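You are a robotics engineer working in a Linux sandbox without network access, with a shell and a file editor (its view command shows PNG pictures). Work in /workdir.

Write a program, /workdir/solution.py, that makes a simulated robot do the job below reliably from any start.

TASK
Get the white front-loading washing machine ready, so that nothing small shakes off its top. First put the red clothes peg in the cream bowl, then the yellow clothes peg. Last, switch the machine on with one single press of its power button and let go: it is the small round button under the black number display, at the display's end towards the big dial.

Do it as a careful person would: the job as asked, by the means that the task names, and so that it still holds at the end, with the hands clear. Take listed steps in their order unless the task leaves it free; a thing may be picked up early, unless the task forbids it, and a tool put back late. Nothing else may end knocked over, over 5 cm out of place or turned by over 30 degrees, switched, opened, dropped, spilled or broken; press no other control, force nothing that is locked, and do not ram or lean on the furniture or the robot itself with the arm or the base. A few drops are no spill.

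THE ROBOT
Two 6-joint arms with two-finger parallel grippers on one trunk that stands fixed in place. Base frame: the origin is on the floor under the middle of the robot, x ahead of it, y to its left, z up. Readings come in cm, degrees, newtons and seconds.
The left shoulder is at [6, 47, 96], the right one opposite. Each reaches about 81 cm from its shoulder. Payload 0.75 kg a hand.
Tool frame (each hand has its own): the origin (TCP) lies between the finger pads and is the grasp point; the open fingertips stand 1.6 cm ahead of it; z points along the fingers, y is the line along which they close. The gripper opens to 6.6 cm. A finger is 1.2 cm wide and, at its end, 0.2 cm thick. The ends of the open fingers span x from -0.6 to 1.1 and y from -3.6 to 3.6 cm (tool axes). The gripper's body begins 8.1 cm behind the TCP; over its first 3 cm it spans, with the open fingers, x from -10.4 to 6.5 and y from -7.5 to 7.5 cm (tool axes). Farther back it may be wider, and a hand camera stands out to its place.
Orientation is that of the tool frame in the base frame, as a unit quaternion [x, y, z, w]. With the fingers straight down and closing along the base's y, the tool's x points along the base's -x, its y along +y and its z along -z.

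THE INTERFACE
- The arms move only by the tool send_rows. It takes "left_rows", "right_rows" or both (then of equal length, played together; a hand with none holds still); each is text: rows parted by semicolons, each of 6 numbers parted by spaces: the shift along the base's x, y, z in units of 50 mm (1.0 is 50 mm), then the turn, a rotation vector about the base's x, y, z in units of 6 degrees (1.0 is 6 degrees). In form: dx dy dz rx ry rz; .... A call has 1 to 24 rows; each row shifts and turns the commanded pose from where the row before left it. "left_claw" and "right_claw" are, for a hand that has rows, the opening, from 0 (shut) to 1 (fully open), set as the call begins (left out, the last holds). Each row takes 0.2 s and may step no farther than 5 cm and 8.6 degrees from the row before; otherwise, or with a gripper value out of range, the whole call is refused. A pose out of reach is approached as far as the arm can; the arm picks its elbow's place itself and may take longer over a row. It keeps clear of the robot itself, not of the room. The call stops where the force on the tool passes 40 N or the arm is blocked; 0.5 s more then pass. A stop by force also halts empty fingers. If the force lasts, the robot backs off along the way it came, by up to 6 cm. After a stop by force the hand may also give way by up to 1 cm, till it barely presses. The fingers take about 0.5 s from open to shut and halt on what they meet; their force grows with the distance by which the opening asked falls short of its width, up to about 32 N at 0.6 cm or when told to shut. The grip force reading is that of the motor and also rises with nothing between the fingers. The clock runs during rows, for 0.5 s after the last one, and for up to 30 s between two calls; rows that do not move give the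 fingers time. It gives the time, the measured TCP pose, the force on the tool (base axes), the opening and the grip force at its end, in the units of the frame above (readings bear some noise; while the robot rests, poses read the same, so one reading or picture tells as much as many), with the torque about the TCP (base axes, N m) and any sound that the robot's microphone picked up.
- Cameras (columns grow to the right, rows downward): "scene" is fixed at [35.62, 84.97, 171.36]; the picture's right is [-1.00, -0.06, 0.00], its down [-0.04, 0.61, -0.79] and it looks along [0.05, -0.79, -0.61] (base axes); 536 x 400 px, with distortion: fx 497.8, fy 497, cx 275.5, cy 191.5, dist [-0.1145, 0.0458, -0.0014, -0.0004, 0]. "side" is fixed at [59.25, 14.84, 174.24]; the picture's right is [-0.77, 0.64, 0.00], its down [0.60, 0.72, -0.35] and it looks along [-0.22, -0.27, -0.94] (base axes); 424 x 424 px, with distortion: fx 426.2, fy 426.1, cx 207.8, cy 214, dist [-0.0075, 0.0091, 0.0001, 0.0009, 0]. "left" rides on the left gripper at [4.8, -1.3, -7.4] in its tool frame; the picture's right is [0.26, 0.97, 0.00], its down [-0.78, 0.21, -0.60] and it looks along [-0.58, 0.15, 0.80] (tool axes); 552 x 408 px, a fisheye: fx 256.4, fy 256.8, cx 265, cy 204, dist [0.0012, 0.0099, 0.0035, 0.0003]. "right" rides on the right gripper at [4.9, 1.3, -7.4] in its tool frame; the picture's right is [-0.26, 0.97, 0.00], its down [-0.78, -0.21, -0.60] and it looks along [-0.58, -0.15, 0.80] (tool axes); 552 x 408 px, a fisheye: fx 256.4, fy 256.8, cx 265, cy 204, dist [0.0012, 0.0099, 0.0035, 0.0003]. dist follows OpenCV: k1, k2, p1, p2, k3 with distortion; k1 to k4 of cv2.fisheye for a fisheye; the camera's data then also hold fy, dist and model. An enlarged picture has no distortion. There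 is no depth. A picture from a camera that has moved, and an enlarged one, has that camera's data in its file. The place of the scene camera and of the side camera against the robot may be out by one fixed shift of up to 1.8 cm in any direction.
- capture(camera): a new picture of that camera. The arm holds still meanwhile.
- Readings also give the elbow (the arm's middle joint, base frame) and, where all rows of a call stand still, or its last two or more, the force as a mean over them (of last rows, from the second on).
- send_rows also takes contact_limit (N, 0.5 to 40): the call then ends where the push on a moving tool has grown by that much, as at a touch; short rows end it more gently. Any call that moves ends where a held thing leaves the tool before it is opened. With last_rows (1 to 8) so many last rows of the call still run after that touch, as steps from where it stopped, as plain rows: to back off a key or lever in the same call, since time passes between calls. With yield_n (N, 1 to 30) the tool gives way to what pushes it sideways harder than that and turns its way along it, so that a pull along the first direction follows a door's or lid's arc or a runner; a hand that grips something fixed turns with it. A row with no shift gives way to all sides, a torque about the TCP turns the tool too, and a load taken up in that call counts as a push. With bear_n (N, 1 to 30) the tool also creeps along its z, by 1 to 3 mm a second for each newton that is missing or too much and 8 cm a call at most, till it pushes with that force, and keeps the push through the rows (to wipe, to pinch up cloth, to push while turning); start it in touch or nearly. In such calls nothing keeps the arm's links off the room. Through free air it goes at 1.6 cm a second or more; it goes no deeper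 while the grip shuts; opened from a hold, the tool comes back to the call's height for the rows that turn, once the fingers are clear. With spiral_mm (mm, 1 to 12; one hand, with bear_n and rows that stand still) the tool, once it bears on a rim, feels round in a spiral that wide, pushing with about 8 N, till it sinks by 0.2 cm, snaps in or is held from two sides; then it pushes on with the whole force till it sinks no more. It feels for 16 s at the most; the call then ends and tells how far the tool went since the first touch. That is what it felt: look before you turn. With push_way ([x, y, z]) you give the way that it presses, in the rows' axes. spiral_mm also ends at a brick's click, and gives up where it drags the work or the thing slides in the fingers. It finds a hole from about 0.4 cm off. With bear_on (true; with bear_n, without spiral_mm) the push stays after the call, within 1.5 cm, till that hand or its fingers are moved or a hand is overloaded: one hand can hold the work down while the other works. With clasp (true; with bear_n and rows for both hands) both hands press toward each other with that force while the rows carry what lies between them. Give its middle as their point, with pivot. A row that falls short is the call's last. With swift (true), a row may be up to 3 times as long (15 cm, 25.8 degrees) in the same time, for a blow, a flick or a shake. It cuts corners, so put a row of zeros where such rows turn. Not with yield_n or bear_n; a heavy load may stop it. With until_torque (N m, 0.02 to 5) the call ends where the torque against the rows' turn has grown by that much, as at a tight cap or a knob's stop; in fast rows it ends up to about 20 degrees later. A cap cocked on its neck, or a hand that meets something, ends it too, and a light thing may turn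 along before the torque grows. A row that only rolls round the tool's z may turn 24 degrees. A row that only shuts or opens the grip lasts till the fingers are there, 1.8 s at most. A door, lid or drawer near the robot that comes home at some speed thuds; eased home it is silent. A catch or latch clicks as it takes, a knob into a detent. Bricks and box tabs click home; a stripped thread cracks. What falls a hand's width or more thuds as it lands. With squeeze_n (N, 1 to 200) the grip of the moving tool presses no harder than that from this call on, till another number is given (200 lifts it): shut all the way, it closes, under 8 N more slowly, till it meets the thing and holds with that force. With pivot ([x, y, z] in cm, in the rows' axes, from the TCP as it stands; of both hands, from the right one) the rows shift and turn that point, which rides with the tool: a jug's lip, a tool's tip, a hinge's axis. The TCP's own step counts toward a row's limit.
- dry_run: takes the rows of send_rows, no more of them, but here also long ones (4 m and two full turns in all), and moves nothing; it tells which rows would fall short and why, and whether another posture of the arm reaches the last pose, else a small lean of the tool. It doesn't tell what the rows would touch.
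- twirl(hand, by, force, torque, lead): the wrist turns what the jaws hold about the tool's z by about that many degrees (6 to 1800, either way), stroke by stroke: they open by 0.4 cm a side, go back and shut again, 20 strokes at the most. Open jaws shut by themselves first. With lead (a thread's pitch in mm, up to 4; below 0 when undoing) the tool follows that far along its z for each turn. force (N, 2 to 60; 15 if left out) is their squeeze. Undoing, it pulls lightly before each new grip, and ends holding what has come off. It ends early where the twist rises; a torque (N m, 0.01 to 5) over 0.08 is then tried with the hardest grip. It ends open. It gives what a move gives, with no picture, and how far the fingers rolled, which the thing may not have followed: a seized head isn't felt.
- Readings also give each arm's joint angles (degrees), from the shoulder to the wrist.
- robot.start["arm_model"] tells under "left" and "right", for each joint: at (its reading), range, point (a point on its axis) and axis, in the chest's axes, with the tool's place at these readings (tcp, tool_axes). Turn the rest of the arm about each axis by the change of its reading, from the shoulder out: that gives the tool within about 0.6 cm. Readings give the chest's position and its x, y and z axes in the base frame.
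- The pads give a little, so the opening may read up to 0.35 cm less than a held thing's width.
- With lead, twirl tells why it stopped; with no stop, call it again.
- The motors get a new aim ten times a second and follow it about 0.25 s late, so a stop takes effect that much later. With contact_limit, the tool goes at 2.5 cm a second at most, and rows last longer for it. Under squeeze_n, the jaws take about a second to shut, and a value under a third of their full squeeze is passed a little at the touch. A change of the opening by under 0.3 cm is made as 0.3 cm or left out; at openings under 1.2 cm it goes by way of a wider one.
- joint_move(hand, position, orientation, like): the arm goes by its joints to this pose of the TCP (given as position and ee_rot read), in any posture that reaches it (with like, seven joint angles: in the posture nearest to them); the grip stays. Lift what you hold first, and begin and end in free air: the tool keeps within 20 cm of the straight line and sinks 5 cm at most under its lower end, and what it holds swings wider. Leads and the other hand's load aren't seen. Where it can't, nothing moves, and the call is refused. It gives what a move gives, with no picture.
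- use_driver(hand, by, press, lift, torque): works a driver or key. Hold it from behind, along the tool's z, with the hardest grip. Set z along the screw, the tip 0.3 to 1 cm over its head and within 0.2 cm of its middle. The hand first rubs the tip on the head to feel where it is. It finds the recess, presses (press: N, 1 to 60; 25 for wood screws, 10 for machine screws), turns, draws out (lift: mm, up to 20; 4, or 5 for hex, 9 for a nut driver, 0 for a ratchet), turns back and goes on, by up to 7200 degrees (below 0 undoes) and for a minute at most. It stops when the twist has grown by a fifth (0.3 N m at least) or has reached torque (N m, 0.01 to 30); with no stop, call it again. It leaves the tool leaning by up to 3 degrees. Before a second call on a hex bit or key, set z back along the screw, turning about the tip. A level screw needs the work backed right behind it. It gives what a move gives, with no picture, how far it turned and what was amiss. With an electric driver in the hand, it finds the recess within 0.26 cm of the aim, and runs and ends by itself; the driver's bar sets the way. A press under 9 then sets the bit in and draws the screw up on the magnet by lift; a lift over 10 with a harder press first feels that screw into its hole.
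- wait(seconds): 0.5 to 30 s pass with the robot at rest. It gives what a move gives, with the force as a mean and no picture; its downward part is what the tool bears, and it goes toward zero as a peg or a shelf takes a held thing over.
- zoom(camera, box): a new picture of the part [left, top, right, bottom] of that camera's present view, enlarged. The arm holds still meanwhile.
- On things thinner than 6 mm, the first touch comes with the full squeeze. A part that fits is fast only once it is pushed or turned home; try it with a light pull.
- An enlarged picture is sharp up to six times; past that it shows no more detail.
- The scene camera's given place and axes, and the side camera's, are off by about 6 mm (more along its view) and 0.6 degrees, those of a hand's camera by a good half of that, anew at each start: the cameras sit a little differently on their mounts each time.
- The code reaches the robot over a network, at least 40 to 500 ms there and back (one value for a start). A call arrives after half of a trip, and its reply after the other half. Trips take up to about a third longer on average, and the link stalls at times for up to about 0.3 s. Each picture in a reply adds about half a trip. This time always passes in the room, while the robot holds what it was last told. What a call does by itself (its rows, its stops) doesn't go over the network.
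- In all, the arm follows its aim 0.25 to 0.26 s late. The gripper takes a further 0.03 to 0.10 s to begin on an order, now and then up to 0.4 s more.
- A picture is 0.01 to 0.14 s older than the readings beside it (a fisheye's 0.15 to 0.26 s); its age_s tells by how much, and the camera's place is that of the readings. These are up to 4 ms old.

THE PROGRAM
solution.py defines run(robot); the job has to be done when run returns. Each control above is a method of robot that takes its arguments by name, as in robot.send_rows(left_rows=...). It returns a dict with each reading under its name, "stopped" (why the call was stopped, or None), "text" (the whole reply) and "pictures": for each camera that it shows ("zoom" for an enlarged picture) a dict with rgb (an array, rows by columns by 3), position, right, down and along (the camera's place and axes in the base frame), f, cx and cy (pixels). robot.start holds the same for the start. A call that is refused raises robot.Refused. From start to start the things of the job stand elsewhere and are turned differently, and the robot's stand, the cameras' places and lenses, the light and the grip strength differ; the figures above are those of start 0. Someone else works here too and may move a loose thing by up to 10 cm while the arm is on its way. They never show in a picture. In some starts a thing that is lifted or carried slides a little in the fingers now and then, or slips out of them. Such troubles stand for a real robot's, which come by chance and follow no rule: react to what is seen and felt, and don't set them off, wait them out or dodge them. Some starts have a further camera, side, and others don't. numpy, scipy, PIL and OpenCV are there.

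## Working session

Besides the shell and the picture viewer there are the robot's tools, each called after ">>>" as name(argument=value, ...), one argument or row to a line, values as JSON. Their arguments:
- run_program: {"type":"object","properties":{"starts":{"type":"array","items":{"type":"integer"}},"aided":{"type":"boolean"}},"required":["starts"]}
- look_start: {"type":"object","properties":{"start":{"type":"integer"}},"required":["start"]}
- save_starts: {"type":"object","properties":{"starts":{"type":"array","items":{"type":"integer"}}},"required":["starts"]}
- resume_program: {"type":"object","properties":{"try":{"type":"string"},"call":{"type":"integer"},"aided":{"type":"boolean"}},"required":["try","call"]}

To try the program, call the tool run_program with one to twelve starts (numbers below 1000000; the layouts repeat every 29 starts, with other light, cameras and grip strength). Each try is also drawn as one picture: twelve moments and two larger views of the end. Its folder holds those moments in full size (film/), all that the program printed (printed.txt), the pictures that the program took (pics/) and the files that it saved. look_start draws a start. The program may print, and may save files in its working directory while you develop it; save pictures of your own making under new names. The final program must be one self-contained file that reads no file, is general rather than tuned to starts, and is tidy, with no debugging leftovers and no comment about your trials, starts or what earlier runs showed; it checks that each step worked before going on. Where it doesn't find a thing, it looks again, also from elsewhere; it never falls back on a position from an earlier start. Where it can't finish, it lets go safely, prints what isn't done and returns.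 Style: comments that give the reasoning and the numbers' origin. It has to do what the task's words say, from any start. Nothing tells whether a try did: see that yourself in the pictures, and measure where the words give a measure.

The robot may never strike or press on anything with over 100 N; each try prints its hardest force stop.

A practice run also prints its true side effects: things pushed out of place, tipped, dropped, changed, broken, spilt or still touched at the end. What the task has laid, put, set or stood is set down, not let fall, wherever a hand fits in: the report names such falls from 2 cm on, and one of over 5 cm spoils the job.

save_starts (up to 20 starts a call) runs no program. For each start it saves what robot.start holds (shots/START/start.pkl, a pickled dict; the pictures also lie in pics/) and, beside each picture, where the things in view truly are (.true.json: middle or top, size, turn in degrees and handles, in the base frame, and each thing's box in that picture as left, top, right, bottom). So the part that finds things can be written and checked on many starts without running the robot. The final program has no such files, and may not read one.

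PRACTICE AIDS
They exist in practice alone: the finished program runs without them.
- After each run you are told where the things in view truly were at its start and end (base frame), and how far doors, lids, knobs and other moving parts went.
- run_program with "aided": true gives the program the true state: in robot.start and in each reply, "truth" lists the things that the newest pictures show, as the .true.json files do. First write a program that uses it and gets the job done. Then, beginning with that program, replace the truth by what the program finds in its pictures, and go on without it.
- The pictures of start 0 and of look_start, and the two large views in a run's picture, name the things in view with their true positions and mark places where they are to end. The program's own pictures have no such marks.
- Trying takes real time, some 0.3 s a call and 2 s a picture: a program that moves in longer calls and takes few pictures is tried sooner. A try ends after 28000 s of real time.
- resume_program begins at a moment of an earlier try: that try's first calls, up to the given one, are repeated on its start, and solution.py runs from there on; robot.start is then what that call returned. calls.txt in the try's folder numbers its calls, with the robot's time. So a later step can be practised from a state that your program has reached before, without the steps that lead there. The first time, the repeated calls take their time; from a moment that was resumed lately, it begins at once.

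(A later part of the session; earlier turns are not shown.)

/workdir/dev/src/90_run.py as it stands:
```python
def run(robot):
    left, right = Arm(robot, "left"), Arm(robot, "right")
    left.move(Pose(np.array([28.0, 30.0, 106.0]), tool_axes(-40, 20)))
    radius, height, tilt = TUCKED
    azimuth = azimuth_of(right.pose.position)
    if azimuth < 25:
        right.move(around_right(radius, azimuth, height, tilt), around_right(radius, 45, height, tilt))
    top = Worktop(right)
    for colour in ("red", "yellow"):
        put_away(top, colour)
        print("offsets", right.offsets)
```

```bash
cd /workdir; wc -l src/*.py; cat src/10_head.py src/20_view.py
```

```text
wc: 'src/*.py': No such file or directory
cat: src/10_head.py: No such file or directory
cat: src/20_view.py: No such file or directory
```

```bash
cd /workdir; cat src/30_arm.py
```

```text
cat: src/30_arm.py: No such file or directory
```

```bash
cd /workdir; cat src/40_sight.py
```

```text
cat: src/40_sight.py: No such file or directory
```

```bash
cd /workdir; cat src/50_pegs.py src/60_button.py src/90_run.py; cat dev/harness.py dev/build.sh dev/dv.py
```

```text
# ---- development harness (not part of the final program)
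import pickle as _pk, traceback as _tb
LOG=[]
class _Spy:
    def __init__(s,r): s._r=r; s.start=r.start; s.Refused=r.Refused; s.truth=r.start.get('truth'); s.n=0
    def __getattr__(s,name):
        f=getattr(s._r,name)
        def g(**k):
            s.n+=1
            r=f(**k)
            if r.get('truth'): s.truth=r['truth']
            if name=='send_rows':
                t=r['text']
                if r['stopped'] or any(w in t.lower() for w in('sound','click','thud','heard','short')): print('  CALL',s.n,r['stopped'],'|',[l for l in t.split('\n') if not l.startswith(('left_','right_','chest','time','left joints','right joints','stop'))],[x for x in r if not x.startswith(('left_','right_','chest','time','text','stopped','truth'))])
            return r
        return g
_view0=Arm._view
def _view1(self,picture):
    v=_view0(self,picture)
    pic=dict(picture); pic['rgb']=cv2.imencode('.png',picture['rgb'])[1]
    LOG.append(dict(side=self.side,pic=pic,reading=tuple(self.reading),gap=self.gap,offsets=self.offsets.copy(),mount=self.mount,truth=self.robot.truth,n=self.robot.n,time=self.reply['time']))
    return v
Arm._view=_view1
_run0=run
def run(robot):
    np.set_printoptions(precision=2,suppress=True,linewidth=200)
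    spy=_Spy(robot)
    try: _run0(spy)
    except Exception: print(_tb.format_exc())
    _pk.dump(LOG,open('views.pkl','wb'))
    print('calls',spy.n,'views',len(LOG))
#!/bin/sh
cd /workdir/dev
cat src/*.py > ../solution.py
[ "$1" = dev ] && cat harness.py >> ../solution.py
python3 -c "import ast;ast.parse(open('/workdir/solution.py').read())" && wc -l ../solution.py
"""offline access to the program's parts and to logged views"""
import glob,pickle,numpy as np,cv2,types
from PIL import Image
S=types.ModuleType('S')
import sys; sys.modules['S']=S
exec(''.join(open(f).read() for f in sorted(glob.glob('/workdir/dev/src/*.py'))),S.__dict__)
np.set_printoptions(precision=2,suppress=True,linewidth=200)
def arm(side,mount):
    a=S.Arm.__new__(S.Arm);a.side=side;a.shoulder=S.SHOULDERS[side];a.offsets=np.zeros(6);a.mount=mount;a.sightings=[];a.touches=[];return a
def log(run): return pickle.load(open(f'/workdir/runs/{run}/views.pkl','rb'))
def view(a,l,logged=False):
    p=dict(l['pic']);p['rgb']=cv2.imdecode(p['rgb'],cv2.IMREAD_UNCHANGED)
    a.reading=S.Pose(*l['reading']);a.gap=l['gap']
    if logged:a.offsets=l['offsets']
    return a._view(p)
def sheet(ims,cols,out='/tmp/a.png',w=480,h=355):
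    T=[]
    for i in ims:
        if i.ndim==2:i=np.dstack([np.clip(i,0,255).astype(np.uint8)]*3)
        k=min(w/i.shape[1],h/i.shape[0]);r=cv2.resize(i,None,fx=k,fy=k,interpolation=cv2.INTER_AREA if k<1 else cv2.INTER_CUBIC)[:h,:w]
        t=np.zeros((h,w,3),np.uint8);t[:r.shape[0],:r.shape[1]]=r;T.append(t)
    while len(T)%cols:T.append(0*T[0])
    Image.fromarray(np.vstack([np.hstack(T[i:i+cols]) for i in range(0,len(T),cols)])).save(out)
def dots(im,px,col=(255,0,255),r=1):
    for q in np.reshape(px,(-1,2)):
        if np.all(np.abs(q)<5000):cv2.circle(im,tuple(np.round(q).astype(int).tolist()),r,col,-1)
def find(L,word):
    for l in L[::-1]:
        for t in l['truth'] or []:
            if word in t['name']:return tcat: src/50_pegs.py: No such file or directory
cat: src/60_button.py: No such file or directory
cat: src/90_run.py: No such file or directory
```

```bash
cd /workdir/dev; wc -l src/*.py; cat src/10_head.py src/20_view.py
```

```text
   66 src/10_head.py
  181 src/20_view.py
  219 src/30_arm.py
  135 src/40_sight.py
  300 src/50_pegs.py
   53 src/60_button.py
   11 src/90_run.py
  965 total
"""Put the red, then the yellow clothes peg into the bowl, and switch the washing machine on.

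The right arm handles the pegs and the left one presses the button. The readings of these
light arms are centimetres off, so each arm calibrates itself on what its hand camera sees,
and every last move is aimed from a close look. Units are cm, degrees and newtons.
"""
from itertools import product
from typing import NamedTuple

import cv2
import numpy as np
from scipy import ndimage
from scipy.optimize import least_squares
from scipy.spatial import cKDTree
from scipy.spatial.distance import pdist
from scipy.spatial.transform import Rotation

UP = np.array([0.0, 0.0, 1.0])
NOTHING = np.empty((0, 3))

# The arm, from its model: shoulder to elbow, elbow to wrist, wrist to TCP.
UPPER_ARM, FOREARM, HAND = 30.58, 30.0, 20.0
SHOULDERS = {"left": np.array([6.0, 47.0, 96.0]), "right": np.array([6.0, -47.0, 96.0])}
REACH = 59.4  # of the wrist: a centimetre short of the stretched arm, left for corrections
SAG = 2.3  # how far friction and weight can leave a rising hand below its command
JOINT_DOUBT = np.array([1.0, 1.0, 1.0, 3.0, 3.0, 3.0])  # how far off each joint's zero may be

# The gripper in its tool frame, measured in pictures of it.
FULL_GAP = 6.6
# A finger's outline: x, z, and how far its inner and outer face lie beyond the gap.
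FINGER = [(3.05, -7.0, 0.4, 2.4), (3.05, -4.2, 0.4, 2.4), (0.89, 1.6, 0.0, 0.1),
          (-0.1, 1.6, 0.0, 0.1), (-3.0, -5.0, 0.5, 2.3), (-3.0, -7.0, 0.5, 2.3)]
# The fingertip's edges that the hand camera sees: x, y beyond the gap, z.
TIP_OUTLINE = np.array([(1.35, 1.32, -1.0), (0.89, -0.02, 1.6),
                        (-0.1, -0.03, 1.6), (-0.99, 0.2, -1.0)])
TIP = np.array([0.4, 0.0, 1.6])  # middle of the fingertips
PINCH = np.array([0.6, 0.0, 0.9])  # middle of the part that holds a thing 1 cm high
# The rest of the right hand: outlines in x and z, each with the y from and to which it reaches.
HAND_PARTS = [([(-2.6, -7), (3.2, -7), (3.2, -9.7), (-2.6, -9.7)], (-7.5, 7.5)),  # the fingers' rail
              ([(4.7, -7.7), (5.75, -6.85), (6.6, -7.9), (5, -9)], (-0.3, 2.9)),  # the camera
              ([(-10.4, -9.5), (-2.6, -9.5), (-2.6, -13), (-10.4, -13)], (-2.5, 2.5)),  # a bracket
              ([(-3.5, -9.7), (3.5, -9.7), (3.5, -22), (-3.5, -22)], (-3.5, 3.5))]  # the wrist

# The machine and the things on it.
TOP = 85.0  # height of the machine's top
# A peg lies flat as a wedge: 7.2 long, 1.0 high, 0.7 wide at its mouth (+x), 1.8 at its tail.
PEG = np.array([(x, side * half, z) for x, half in ((3.6, 0.35), (-3.6, 0.9))
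                for side in (-1, 1) for z in (-0.5, 0.5)])
PEG_ENDS = np.array([(3.6, 0.0, 0.0), (-3.6, 0.0, 0.0)])
PEG_LEVEL = TOP + 0.5
BOWL_PROFILE = np.array([(4.0, 0.0), (5.5, 1.3), (6.5, 3.5), (7.25, 6.25)])  # outer radius, height
BOWL_RADIUS, BOWL_HEIGHT = BOWL_PROFILE[-1]
CARTON_HEIGHT = 25.0
# The wall cupboard over the machine: its underside, and the heading of its front, which
# passes 17 cm or more to the right of the right shoulder.
CUPBOARD_LEVEL, CUPBOARD_HEADING, CUPBOARD_ASIDE = 121.0, 45.0, 17.0
# The panel's frame has its origin at the foot of the power button, x into the machine,
# y towards the dial and z up. The display's corners in it:
DISPLAY = np.array([(0, 2.55, 2.0), (0, 2.55, 5.2), (0, -12.45, 5.2), (0, -12.45, 2.0)])
BUTTON_LEVEL, BUTTON_RADIUS, BUTTON_PROUD = 76.0, 0.8, 0.45


class Trouble(Exception):
    """A step did not work."""


# ---------------------------------------------------------------- geometry

def unit(vector):
    return vector / np.linalg.norm(vector, axis=-1, keepdims=True)


def turn(rotation_vector):
    """Matrix of a rotation vector given in degrees."""
    return cv2.Rodrigues(np.radians(np.asarray(rotation_vector, float)))[0]


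def level(heading):
    """Level unit vector(s) at a heading in degrees."""
    angle = np.radians(heading)
    return np.stack([np.cos(angle), np.sin(angle), np.zeros_like(angle)], axis=-1)


def heading_of(vector):
    return np.degrees(np.arctan2(vector[1], vector[0]))


def flat(vector):
    return vector * [1, 1, 0]


def wrap(angle, period=360):
    return (angle + period / 2) % period - period / 2


def tool_axes(heading, tilt, lean=0):
    """Fingers down, then tilted forward towards the heading and leant sideways.
    The hand camera is on the near side and looks along the heading."""
    down = np.diag([-1.0, 1.0, -1.0])
    return turn([0, 0, heading]) @ turn([lean, 0, 0]) @ turn([0, -tilt, 0]) @ down


def trace(corners, spacing):
    """Points along a line of corners, about `spacing` apart."""
    corners = np.asarray(corners, float)
    return np.vstack([np.linspace(a, b, 2 + int(np.linalg.norm(b - a) / spacing))
                      for a, b in zip(corners, corners[1:])])


def grid(spans, step):
    """All shifts within the spans (one for each of x, y, z), `step` apart."""
    ticks = [step * np.arange(-round(span / step), round(span / step) + 1) for span in spans]
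    return np.stack(np.meshgrid(*ticks, indexing="ij"), axis=-1).reshape(-1, 3)


def finger_points(gap, side, spacing=0.6):
    """Points on the edges of one finger (side is -1 or 1), in the tool frame."""
    inner = [(x, side * (gap / 2 + y), z) for x, z, y, _ in FINGER]
    outer = [(x, side * (gap / 2 + y), z) for x, z, _, y in FINGER]
    return np.vstack([trace(inner, spacing), trace(outer, spacing)])


def part_points(outline, reach):
    """Points on the edges of one of HAND_PARTS."""
    faces = [trace([(x, y, z) for x, z in outline + outline[:1]], 1.2) for y in reach]
    return np.vstack(faces + [trace([(x, y, z) for y in reach], 1.2) for x, z in outline])


HAND_BODY = np.vstack([part_points(*part) for part in HAND_PARTS])


class Pose(NamedTuple):
    """A frame: its origin and, as columns, its axes."""
    position: np.ndarray
    axes: np.ndarray

    def place(self, points):
        """From this frame into the base frame."""
        return self.position + points @ self.axes.T

    def local(self, points):
        """From the base frame into this frame."""
        return (points - self.position) @ self.axes

    def carry(self, other):
        return Pose(self.place(other.position), self.axes @ other.axes)

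    def shifted(self, shift):
        return Pose(self.position + shift, self.axes)


def tip_at(place, axes, tip=TIP):
    """The tool's pose that has this point of the fingertips at the place."""
    return Pose(place - axes @ tip, axes)


def turn_between(start, end):
    """Rotation vector in degrees that takes the axes `start` to `end`."""
    return Rotation.from_matrix(end @ start.T).as_rotvec(degrees=True)


class View:
    """A picture with its lens and the place of its camera."""

    def __init__(self, picture):
        self.rgb = picture["rgb"]
        axes = np.column_stack([picture["right"], picture["down"], picture["along"]])
        self.camera = Pose(np.array(picture["position"], float),
                           Rotation.from_matrix(axes).as_matrix())
        self.focal = np.array([picture["f"], picture.get("fy", picture["f"])])
        self.centre = np.array([picture["cx"], picture["cy"]])
        self.fisheye = picture.get("model") == "fisheye"
        self.dist = np.array(picture.get("dist", np.zeros(5)), float)
        self.clear = np.ones(self.rgb.shape[:2], np.uint8)  # 0 where the world is hidden
        if self.fisheye:  # its corners are black
            rows, columns = np.indices(self.clear.shape)
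            self.clear[np.hypot(columns - self.centre[0], rows - self.centre[1]) > 262] = 0

    def _stretch(self, radius):
        """The lens's radial distortion; its tangential part stays under a pixel."""
        terms = self.dist if self.fisheye else self.dist[[0, 1, 4]]
        return 1 + sum(k * radius ** (2 * n + 2) for n, k in enumerate(terms))

    def project(self, points):
        local = self.camera.local(points)
        aside = np.linalg.norm(local[..., :2], axis=-1, keepdims=True) + 1e-9
        angle = np.minimum(np.arctan2(aside, local[..., 2:]), 1.45)
        radius = angle if self.fisheye else np.tan(angle)
        stretch = self._stretch(np.minimum(radius, 1.5))
        return local[..., :2] / aside * radius * stretch * self.focal + self.centre

    def rays(self, pixels):
        """Unit rays through pixels, in the base frame."""
        plane = (np.asarray(pixels, float) - self.centre) / self.focal
        seen = np.linalg.norm(plane, axis=-1, keepdims=True) + 1e-9
        radius = seen
        for _ in range(6):
            radius = seen / self._stretch(radius)
        angle = radius if self.fisheye else np.arctan(radius)
        local = np.concatenate([plane / seen * np.sin(angle), np.cos(angle)], axis=-1)
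        return local @ self.camera.axes.T

    def on_level(self, pixels, height):
        """Where the pixels' rays meet a level; far away if they point above it."""
        rays, eye = self.rays(pixels), self.camera.position
        return eye + rays * (height - eye[2]) / np.minimum(rays[..., 2:], -0.02)

    def sample(self, image, pixels):
        """Values of a one-channel image at pixels; NaN outside it or where it is hidden."""
        image = np.where(self.clear > 0, image, np.nan).astype(np.float32)
        return ndimage.map_coordinates(image, [pixels[..., 1], pixels[..., 0]], order=1, cval=np.nan)

    def grey(self, blur=0.8):
        return cv2.GaussianBlur(self.rgb.astype(np.float32).mean(axis=2), (0, 0), blur)


def image_normals(pixels):
    """Unit normals of an outline given as a row of pixels (next to last axis)."""
    tangent = np.gradient(pixels, axis=-2)
    return unit(tangent[..., ::-1] * [1, -1] + 1e-9)


def step_across(view, image, edges, shifts, width):
    """For each shift of the edges (rows of points), by how much the image is brighter on
    their left, as the picture shows them, than on their right, summed along them."""
    pixels = view.project(edges + shifts[:, None, None])
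    left = width * image_normals(pixels)
    return np.nansum(view.sample(image, pixels + left) - view.sample(image, pixels - left), axis=(1, 2))


def sides_of(corners, count=12):
    """Rows of points along the sides from corner to corner, short of the corners."""
    return np.array([np.linspace(a, b, count + 2)[1:-1] for a, b in zip(corners, corners[1:])])


def align_dark(view, edges):
    """The shift, up to 1.2 cm each way, that lays the edges round a black thing on their right."""
    shift = np.zeros(3)
    pixels_per_cm = view.focal[0] / np.linalg.norm(edges.mean(axis=(0, 1)) - view.camera.position)
    for span, step in ((1.2, 0.24), (0.3, 0.1), (0.12, 0.04)):
        width = max(1.5, 0.9 * step * pixels_per_cm)
        brightness = view.grey(blur=width / 2)
        shifts = shift + grid([span] * 3, step)
        shift = shifts[np.argmax(step_across(view, np.minimum(brightness, 200), edges, shifts, width))]
    return shift
```

```bash
cd /workdir/dev; cat src/30_arm.py
```

```text
# ---------------------------------------------------------------- the arm

def camera_shift(view, tool, gap):
    """How far the hand camera sits from its given place (tool axes), by its view of the fingers."""
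    corners = TIP_OUTLINE + [0, gap / 2, 0]
    edges = np.vstack([sides_of(corners[::-1]), sides_of(corners * [1, -1, 1])])
    return -align_dark(view, tool.place(edges)) @ tool.axes


class Arm:
    """One arm with its hand camera. Its poses are true ones, as far as it is calibrated."""

    def __init__(self, robot, side):
        self.robot, self.side, self.shoulder = robot, side, SHOULDERS[side]
        self.offsets = np.zeros(6)  # true joint angles less those read
        self.sightings, self.touches = [], []  # what the offsets are fitted to
        self.held = NOTHING  # points of what the fingers hold, in the tool frame
        self.clicks = 0
        self._read(robot.start)
        self.command = self.reading
        self.mount = camera_shift(View(robot.start["pictures"][side]), self.reading, self.gap)

    def _read(self, reply):
        axes = Rotation.from_quat(reply[f"{self.side}_ee_rot"]).as_matrix()
        self.reading = Pose(np.array(reply[f"{self.side}_position"], float), axes)
        self.gap = reply[f"{self.side}_finger_gap"]
        self.clicks += "click" in str(reply.get("heard"))
        self.reply = reply

    def wrist(self, pose):
        return pose.position - HAND * pose.axes[..., 2]

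    def joints(self, pose):
        """Axis and a point on it for each joint, with the tool at the pose and the elbow up."""
        wrist = self.wrist(pose)
        along, across = unit(wrist - self.shoulder), unit(np.cross(UP, wrist - self.shoulder))
        span = min(np.linalg.norm(wrist - self.shoulder), UPPER_ARM + FOREARM - 0.05)
        ahead = (span ** 2 + UPPER_ARM ** 2 - FOREARM ** 2) / (2 * span)
        elbow = (self.shoulder + ahead * along
                 + np.sqrt(UPPER_ARM ** 2 - ahead ** 2) * np.cross(along, across))
        forearm, fingers = unit(wrist - elbow), pose.axes[:, 2]
        return [(UP, self.shoulder), (across, self.shoulder), (across, elbow),
                (forearm, wrist), (unit(np.cross(forearm, fingers)), wrist), (fingers, wrist)]

    def correction(self, joints, offsets):
        """The rigid move from where the hand is read to where it is."""
        move = Pose(np.zeros(3), np.eye(3))
        for (axis, point), angle in zip(joints, offsets):
            matrix = turn(axis * angle)
            move = move.carry(Pose(point - matrix @ point, matrix))
        return move

    def true_pose(self, reading):
        return self.correction(self.joints(reading), self.offsets).carry(reading)

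    @property
    def pose(self):
        return self.true_pose(self.reading)

    def command_for(self, pose):
        """The reading at which the hand truly has this pose."""
        command = pose
        for _ in range(3):
            result = self.true_pose(command)
            command = Pose(command.position + pose.position - result.position,
                           turn(turn_between(result.axes, pose.axes)) @ command.axes)
        return command

    def stretch(self, pose):
        return np.linalg.norm(self.wrist(pose) - self.shoulder)

    def within_reach(self, pose, reach=REACH):
        """The pose, drawn back level towards the shoulder if the wrist is beyond this reach."""
        span = self.wrist(pose) - self.shoulder
        excess = np.linalg.norm(flat(span)) - np.sqrt(reach ** 2 - span[2] ** 2)
        return pose.shifted(-max(excess, 0) * unit(flat(span)))

    def path(self, start, end, shares):
        """Poses between two, swinging round the shoulder as the arm's first joint does."""
        def unswung(pose):
            azimuth = heading_of(pose.position - self.shoulder)
            back = turn([0, 0, -azimuth])
            return azimuth, back @ (pose.position - self.shoulder), back @ pose.axes

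        (azimuth, position, axes), (last_azimuth, last_position, last_axes) = unswung(start), unswung(end)
        twist = turn_between(axes, last_axes)
        return [Pose(self.shoulder, turn([0, 0, azimuth + share * (last_azimuth - azimuth)])).carry(
                Pose(position + share * (last_position - position), turn(share * twist) @ axes))
                for share in shares]

    def _send(self, poses, gap=None, **options):
        """Play commanded poses as rows. Tells whether they ran to their end."""
        if gap is not None:
            options[f"{self.side}_claw"] = gap / FULL_GAP
        for first in range(0, len(poses), 24):
            rows = []
            for pose in poses[first:first + 24]:
                row = np.r_[(pose.position - self.command.position) / 5,
                            turn_between(self.command.axes, pose.axes) / 6]
                rows.append(" ".join(f"{value:.5f}" for value in row))
                self.command = pose
            self._read(self.robot.send_rows(**{f"{self.side}_rows": ";".join(rows)}, **options))
            if self.reply["stopped"]:
                self.command = self.reading  # a stop drops the old command
                return False
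        return True

    def _glide(self, commands, step, gap=None):
        """Start and stop gently at each command, at most `step` cm and twice as many degrees a row."""
        poses = [self.command]
        for command in commands:
            command = self.within_reach(command, UPPER_ARM + FOREARM - 0.15)
            probe = self.path(poses[-1], command, np.linspace(0, 1, 9))
            length = 8 * max(max(np.linalg.norm(b.position - a.position),
                                 np.linalg.norm(turn_between(a.axes, b.axes)) / 2)
                             for a, b in zip(probe, probe[1:]))
            count = 1 + int(np.pi / 2 * length / step)
            shares = (1 - np.cos(np.pi * np.arange(1, count + 1) / count)) / 2
            # A last row stands still, since the arm and its pictures are a quarter of a second late.
            poses += self.path(poses[-1], command, np.r_[shares, 1])
        if not self._send(poses[1:], gap):
            raise Trouble(f"the {self.side} arm was stopped ({self.reply['stopped']})")

    def move(self, *poses, step=3.0, gap=None):
        """Go through the poses. Friction leaves the hand short of each, and by up to SAG below."""
        self._glide([self.command_for(pose) for pose in poses], step, gap)

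    def advance(self, shift, step=1.0):
        """Shift the command. Tells how far the fingertips followed, along the shift."""
        before = self.pose.place(TIP)
        self._glide([self.command.shifted(shift)], step)
        return (self.pose.place(TIP) - before) @ unit(shift)

    def approach(self, pose, run_up, within=0.15, gap=None):
        """Come exactly to the pose, at the end of a straight run-up.

        Where friction leaves a joint depends on the way it came, so small corrections go
        astray. But the same run-up gives the same miss, which the next one can allow for,
        and further steps in its direction are followed truly."""
        command = self.command_for(pose)
        for _ in range(4):
            self._glide([command.shifted(-run_up), command], 1.5, gap)
            miss = pose.place(TIP) - self.pose.place(TIP)
            if np.linalg.norm(miss) < within:
                break
            command = command.shifted(miss)
        if np.linalg.norm(miss) > 0.8:
            raise Trouble(f"the {self.side} arm does not get to its aim")

    def set_gap(self, gap, **options):
        self._send([self.command] * 5, gap, **options)

    def look(self):
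        return self._view(self.robot.capture(camera=self.side)["pictures"][self.side])

    def zoom(self, view, spot, radius):
        """An enlarged picture of so many cm round a spot of the present view."""
        size = np.array(view.rgb.shape[1::-1])
        half = view.focal[0] * np.arctan2(radius, np.linalg.norm(spot - view.camera.position))
        middle = np.clip(view.project(spot), 0, size)
        box = np.r_[np.maximum(middle - half, 0), np.minimum(middle + half, size)].astype(int)
        return self._view(self.robot.zoom(camera=self.side, box=box.tolist())["pictures"]["zoom"])

    def _view(self, picture):
        view = View(picture)
        view.joints = self.joints(self.reading)
        view.read_camera = view.camera.shifted(self.reading.axes @ self.mount)
        view.camera = self.camera_of(view, self.offsets)
        for part in (finger_points(self.gap, -1), finger_points(self.gap, 1), self.held):
            points = self.pose.place(part)
            ahead = points[view.camera.local(points)[:, 2] > 1.5]
            if len(ahead):
                hull = cv2.convexHull(view.project(ahead).astype(np.int32))
                cv2.fillConvexPoly(view.clear, hull, 0)
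        return view

    def camera_of(self, view, offsets):
        return self.correction(view.joints, offsets).carry(view.read_camera)

    def note_sighting(self, name, view, seen, marks):
        """Keep the rays to points of a thing. `marks` has their true heights and distances."""
        self.sightings.append((name, view, unit(view.camera.local(seen)), marks))

    def note_touch(self, point):
        """Keep that this point of the tool is now on the machine's top."""
        self.touches.append((self.joints(self.reading), self.reading.place(point)))

    def _misfits(self, offsets):
        misfits, known = [], {}
        for name, view, rays, marks in self.sightings:
            camera = self.camera_of(view, offsets)
            rays = rays @ camera.axes.T
            steepness = np.maximum(-rays[:, 2], 0.1)
            ranges = (camera.position[2] - marks[:, 2]) / steepness
            points = camera.position + rays * ranges[:, None]
            # 0.2 cm of backlash and a pixel or two, which count for more in a slanting view.
            doubt = np.mean((0.2 + 0.005 * ranges) / steepness)
            misfits.append((pdist(points) - pdist(marks)) / (0.5 * doubt))
            middle, heading = points.mean(axis=0), heading_of(points[0] - points[-1])
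            earlier = known.setdefault(name, [])
            for old_middle, old_heading, old_doubt in earlier:
                apart = np.r_[(middle - old_middle)[:2], wrap(heading - old_heading, 180) / 8]
                misfits.append(apart / np.hypot(doubt, old_doubt) / len(earlier) ** 0.25)
            earlier.append((middle, heading, doubt))
        for joints, point in self.touches:
            misfits.append([(self.correction(joints, offsets).place(point)[2] - TOP) / 0.15])
        return np.concatenate(misfits + [0.3 * offsets / JOINT_DOUBT] * 11)

    def calibrate(self, *views):
        """Fit the joints' offsets so that each thing has its size and stays in its place from
        view to view. A thing that someone has moved gives outliers, which the loss ignores.
        The priors are split up, so that the loss leaves them whole."""
        for scale in (3.0, 1.0):
            self.offsets = least_squares(self._misfits, self.offsets, loss="cauchy", f_scale=scale,
                                         ftol=1e-4, max_nfev=20).x
        for view in views:
            view.camera = self.camera_of(view, self.offsets)
```

```bash
cd /workdir/dev; cat src/40_sight.py
```

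```text
# ---------------------------------------------------------------- finding things

def patches(view, mask, least_area):
    """The convex outlines, in pixels, of those patches of a mask that are seen whole."""
    hidden = cv2.erode(view.clear, np.ones((9, 9)), borderValue=0) == 0
    count, labels, stats, _ = cv2.connectedComponentsWithStats(mask.astype(np.uint8) & view.clear)
    cut = set(labels[hidden])
    for label in range(1, count):
        if stats[label, cv2.CC_STAT_AREA] >= least_area and label not in cut:
            yield cv2.convexHull(cv2.findNonZero((labels == label).astype(np.uint8)))[:, 0].astype(float)


def fit_shape(view, outline, corners, guess, eaten):
    """The pose near the guess in which a convex shape has this outline, and the misfit in cm.
    Outlines are compared by how far they reach in sixteen directions. The guess's height and
    uprightness count only a little, since the camera's own may be wrong. `eaten` is how
    many pixels blur and glare take off the outline."""
    rays = view.rays(outline)
    frame = np.linalg.svd(rays, full_matrices=False)[2]  # line of sight, length, breadth
    frame *= np.sign(frame[0] @ rays[0])

    def flatten(vectors):
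        local = vectors @ frame.T
        return local[:, 1:] / local[:, :1]

    def posed(change):
        return Pose(guess.position + change[:3], turn(change[3:]) @ guess.axes)

    def misfits(change):
        points = posed(change).place(corners) - view.camera.position
        beyond = (flatten(points) @ directions).max(axis=0) - reaches
        return np.r_[beyond * distance, change[2:5] * [0.04, 0.03, 0.03]]

    circle = level(np.arange(0, 360, 22.5))[:, :2]
    directions = unit(circle / (np.ptp(flatten(rays), axis=0) + 1e-6)).T
    reaches = (flatten(rays) @ directions).max(axis=0) + eaten / view.focal[0]
    distance = np.linalg.norm(guess.position - view.camera.position)
    fit = least_squares(misfits, np.zeros(6), method="lm", x_scale=[1, 1, 1, 8, 8, 8], ftol=1e-3)
    return posed(fit.x), np.sqrt(np.mean(fit.fun ** 2))


def long_way(points):
    """Heading of the direction in which points on a level spread most."""
    return heading_of(np.linalg.svd(points - points.mean(axis=0), full_matrices=False)[2][0])


def colourfulness(view, colour):
    """For each pixel, how strongly it has the colour, whatever its brightness."""
    red, green, blue = np.moveaxis(cv2.GaussianBlur(view.rgb.astype(np.float32), (0, 0), 0.6), 2, 0)
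    lead = {"red": red - np.maximum(green, blue) - np.maximum(green - blue, 0),
            "yellow": (np.minimum(red, green) - blue) * (green > 0.55 * red) * (red > 0.9 * green),
            "green": green - np.maximum(red, blue)}[colour]
    return lead / (np.maximum(np.maximum(red, green), blue) + 35)


def on_machine(points):
    """Whether points lie in the part of the room where the machine's top can be."""
    away = flat(points - SHOULDERS["right"])
    radius, azimuth = np.linalg.norm(away, axis=-1), np.degrees(np.arctan2(away[..., 1], away[..., 0]))
    return (radius > 25) & (radius < 92) & (azimuth > 0) & (azimuth < 65)


def find_peg(view, colour):
    """The pose of the peg of this colour, if it is seen whole on the machine's top.
    Lamps tint the cream bowl and glare bleaches the pegs, so several thresholds are tried
    and the patch that has a peg's shape best is taken."""
    strength, best, least = colourfulness(view, colour), None, 0.22
    for threshold in (0.25, 0.33, 0.41):
        mask = cv2.morphologyEx(np.uint8(strength > threshold), cv2.MORPH_CLOSE, np.ones((5, 5)))
        for outline in patches(view, mask, 40):
            points = view.on_level(outline, PEG_LEVEL)
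            centre = (points.max(axis=0) + points.min(axis=0)) / 2
            if not (on_machine(centre) and 4.5 < pdist(points).max() < 14):
                continue
            for about in (0, 180):
                guess = Pose(centre, turn([0, 0, long_way(points) + about]))
                peg, misfit = fit_shape(view, outline, PEG, guess, eaten=1.5)
                if misfit < least and view.rays(outline)[:, 2].max() < -0.2:
                    best, least = peg, misfit
    return best


def bowl_scores(view, centres, width):
    """How well a bowl at each place explains the picture: 1 if all along its outline
    it is creamier (more green than blue) than what lies `width` cm outside."""
    circle = level(np.arange(0, 360, 10))
    body = np.vstack([radius * circle + height * UP for radius, height in BOWL_PROFILE])
    pixels = view.project(centres[:, None] + body)
    outward = unit(circle[:, :2] / np.ptp(pixels, axis=1, keepdims=True))
    farthest = np.argmax(pixels @ outward.transpose(0, 2, 1), axis=1)
    outline = np.take_along_axis(pixels, farthest[..., None], axis=1)
    widths = width * view.focal[0] / np.linalg.norm(centres - view.camera.position, axis=1)
    step = outward * np.clip(widths, 1.5, 25)[:, None, None]
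    cream = view.rgb[..., 1].astype(np.float32) - view.rgb[..., 2]
    cream = cv2.GaussianBlur(cream, (0, 0), np.clip(np.median(widths) / 3, 0.8, 4))
    gain = view.sample(cream, outline - step) - view.sample(cream, outline + step)
    return np.nansum(np.tanh(gain / 25), axis=1) / len(circle)


def find_bowl(views, near, span):
    """The middle of the bowl's foot within `span` of a place, and its mean score."""
    centre = flat(near) + TOP * UP
    for span, step, width in ((span, 1.2, 1.0), (1.6, 0.4, 0.5), (0.45, 0.15, 0.25)):
        centres = centre + grid([span, span, 0], step)
        scores = np.mean([bowl_scores(view, centres, width) for view in views], axis=0)
        centre = centres[np.argmax(scores * on_machine(centres))]
    return centre, scores.max()


def find_carton(view):
    """Points of the top that the green powder carton stands on or hides, a centimetre apart."""
    mask = cv2.morphologyEx(np.uint8(colourfulness(view, "green") > 0.12) & view.clear,
                            cv2.MORPH_OPEN, np.ones((3, 3)))
    points = view.on_level(np.argwhere(mask)[:, ::-1], TOP)
    return np.unique(np.round(points[on_machine(points)]), axis=0)


def find_display(view):
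    """The panel's frame, by the black display, or None."""
    grey = view.grey()
    surround = cv2.morphologyEx(grey, cv2.MORPH_CLOSE, np.ones((61, 61)))
    middle, best, least = DISPLAY.mean(axis=0), None, 0.13
    for outline in patches(view, (grey < 0.5 * surround) & (surround > 70), 400):
        points = view.on_level(outline, BUTTON_LEVEL + middle[2])
        centre = (points.max(axis=0) + points.min(axis=0)) / 2
        if not 8 < pdist(points).max() < 30 or np.linalg.norm(centre - view.camera.position) > 60:
            continue
        sight = heading_of(centre - view.camera.position)
        axes = turn([0, 0, sight + wrap(long_way(points) + 90 - sight, 180)])
        panel, misfit = fit_shape(view, outline, DISPLAY, Pose(centre - axes @ middle, axes), eaten=0.7)
        if misfit < least:
            best, least = panel, misfit
    return best
```

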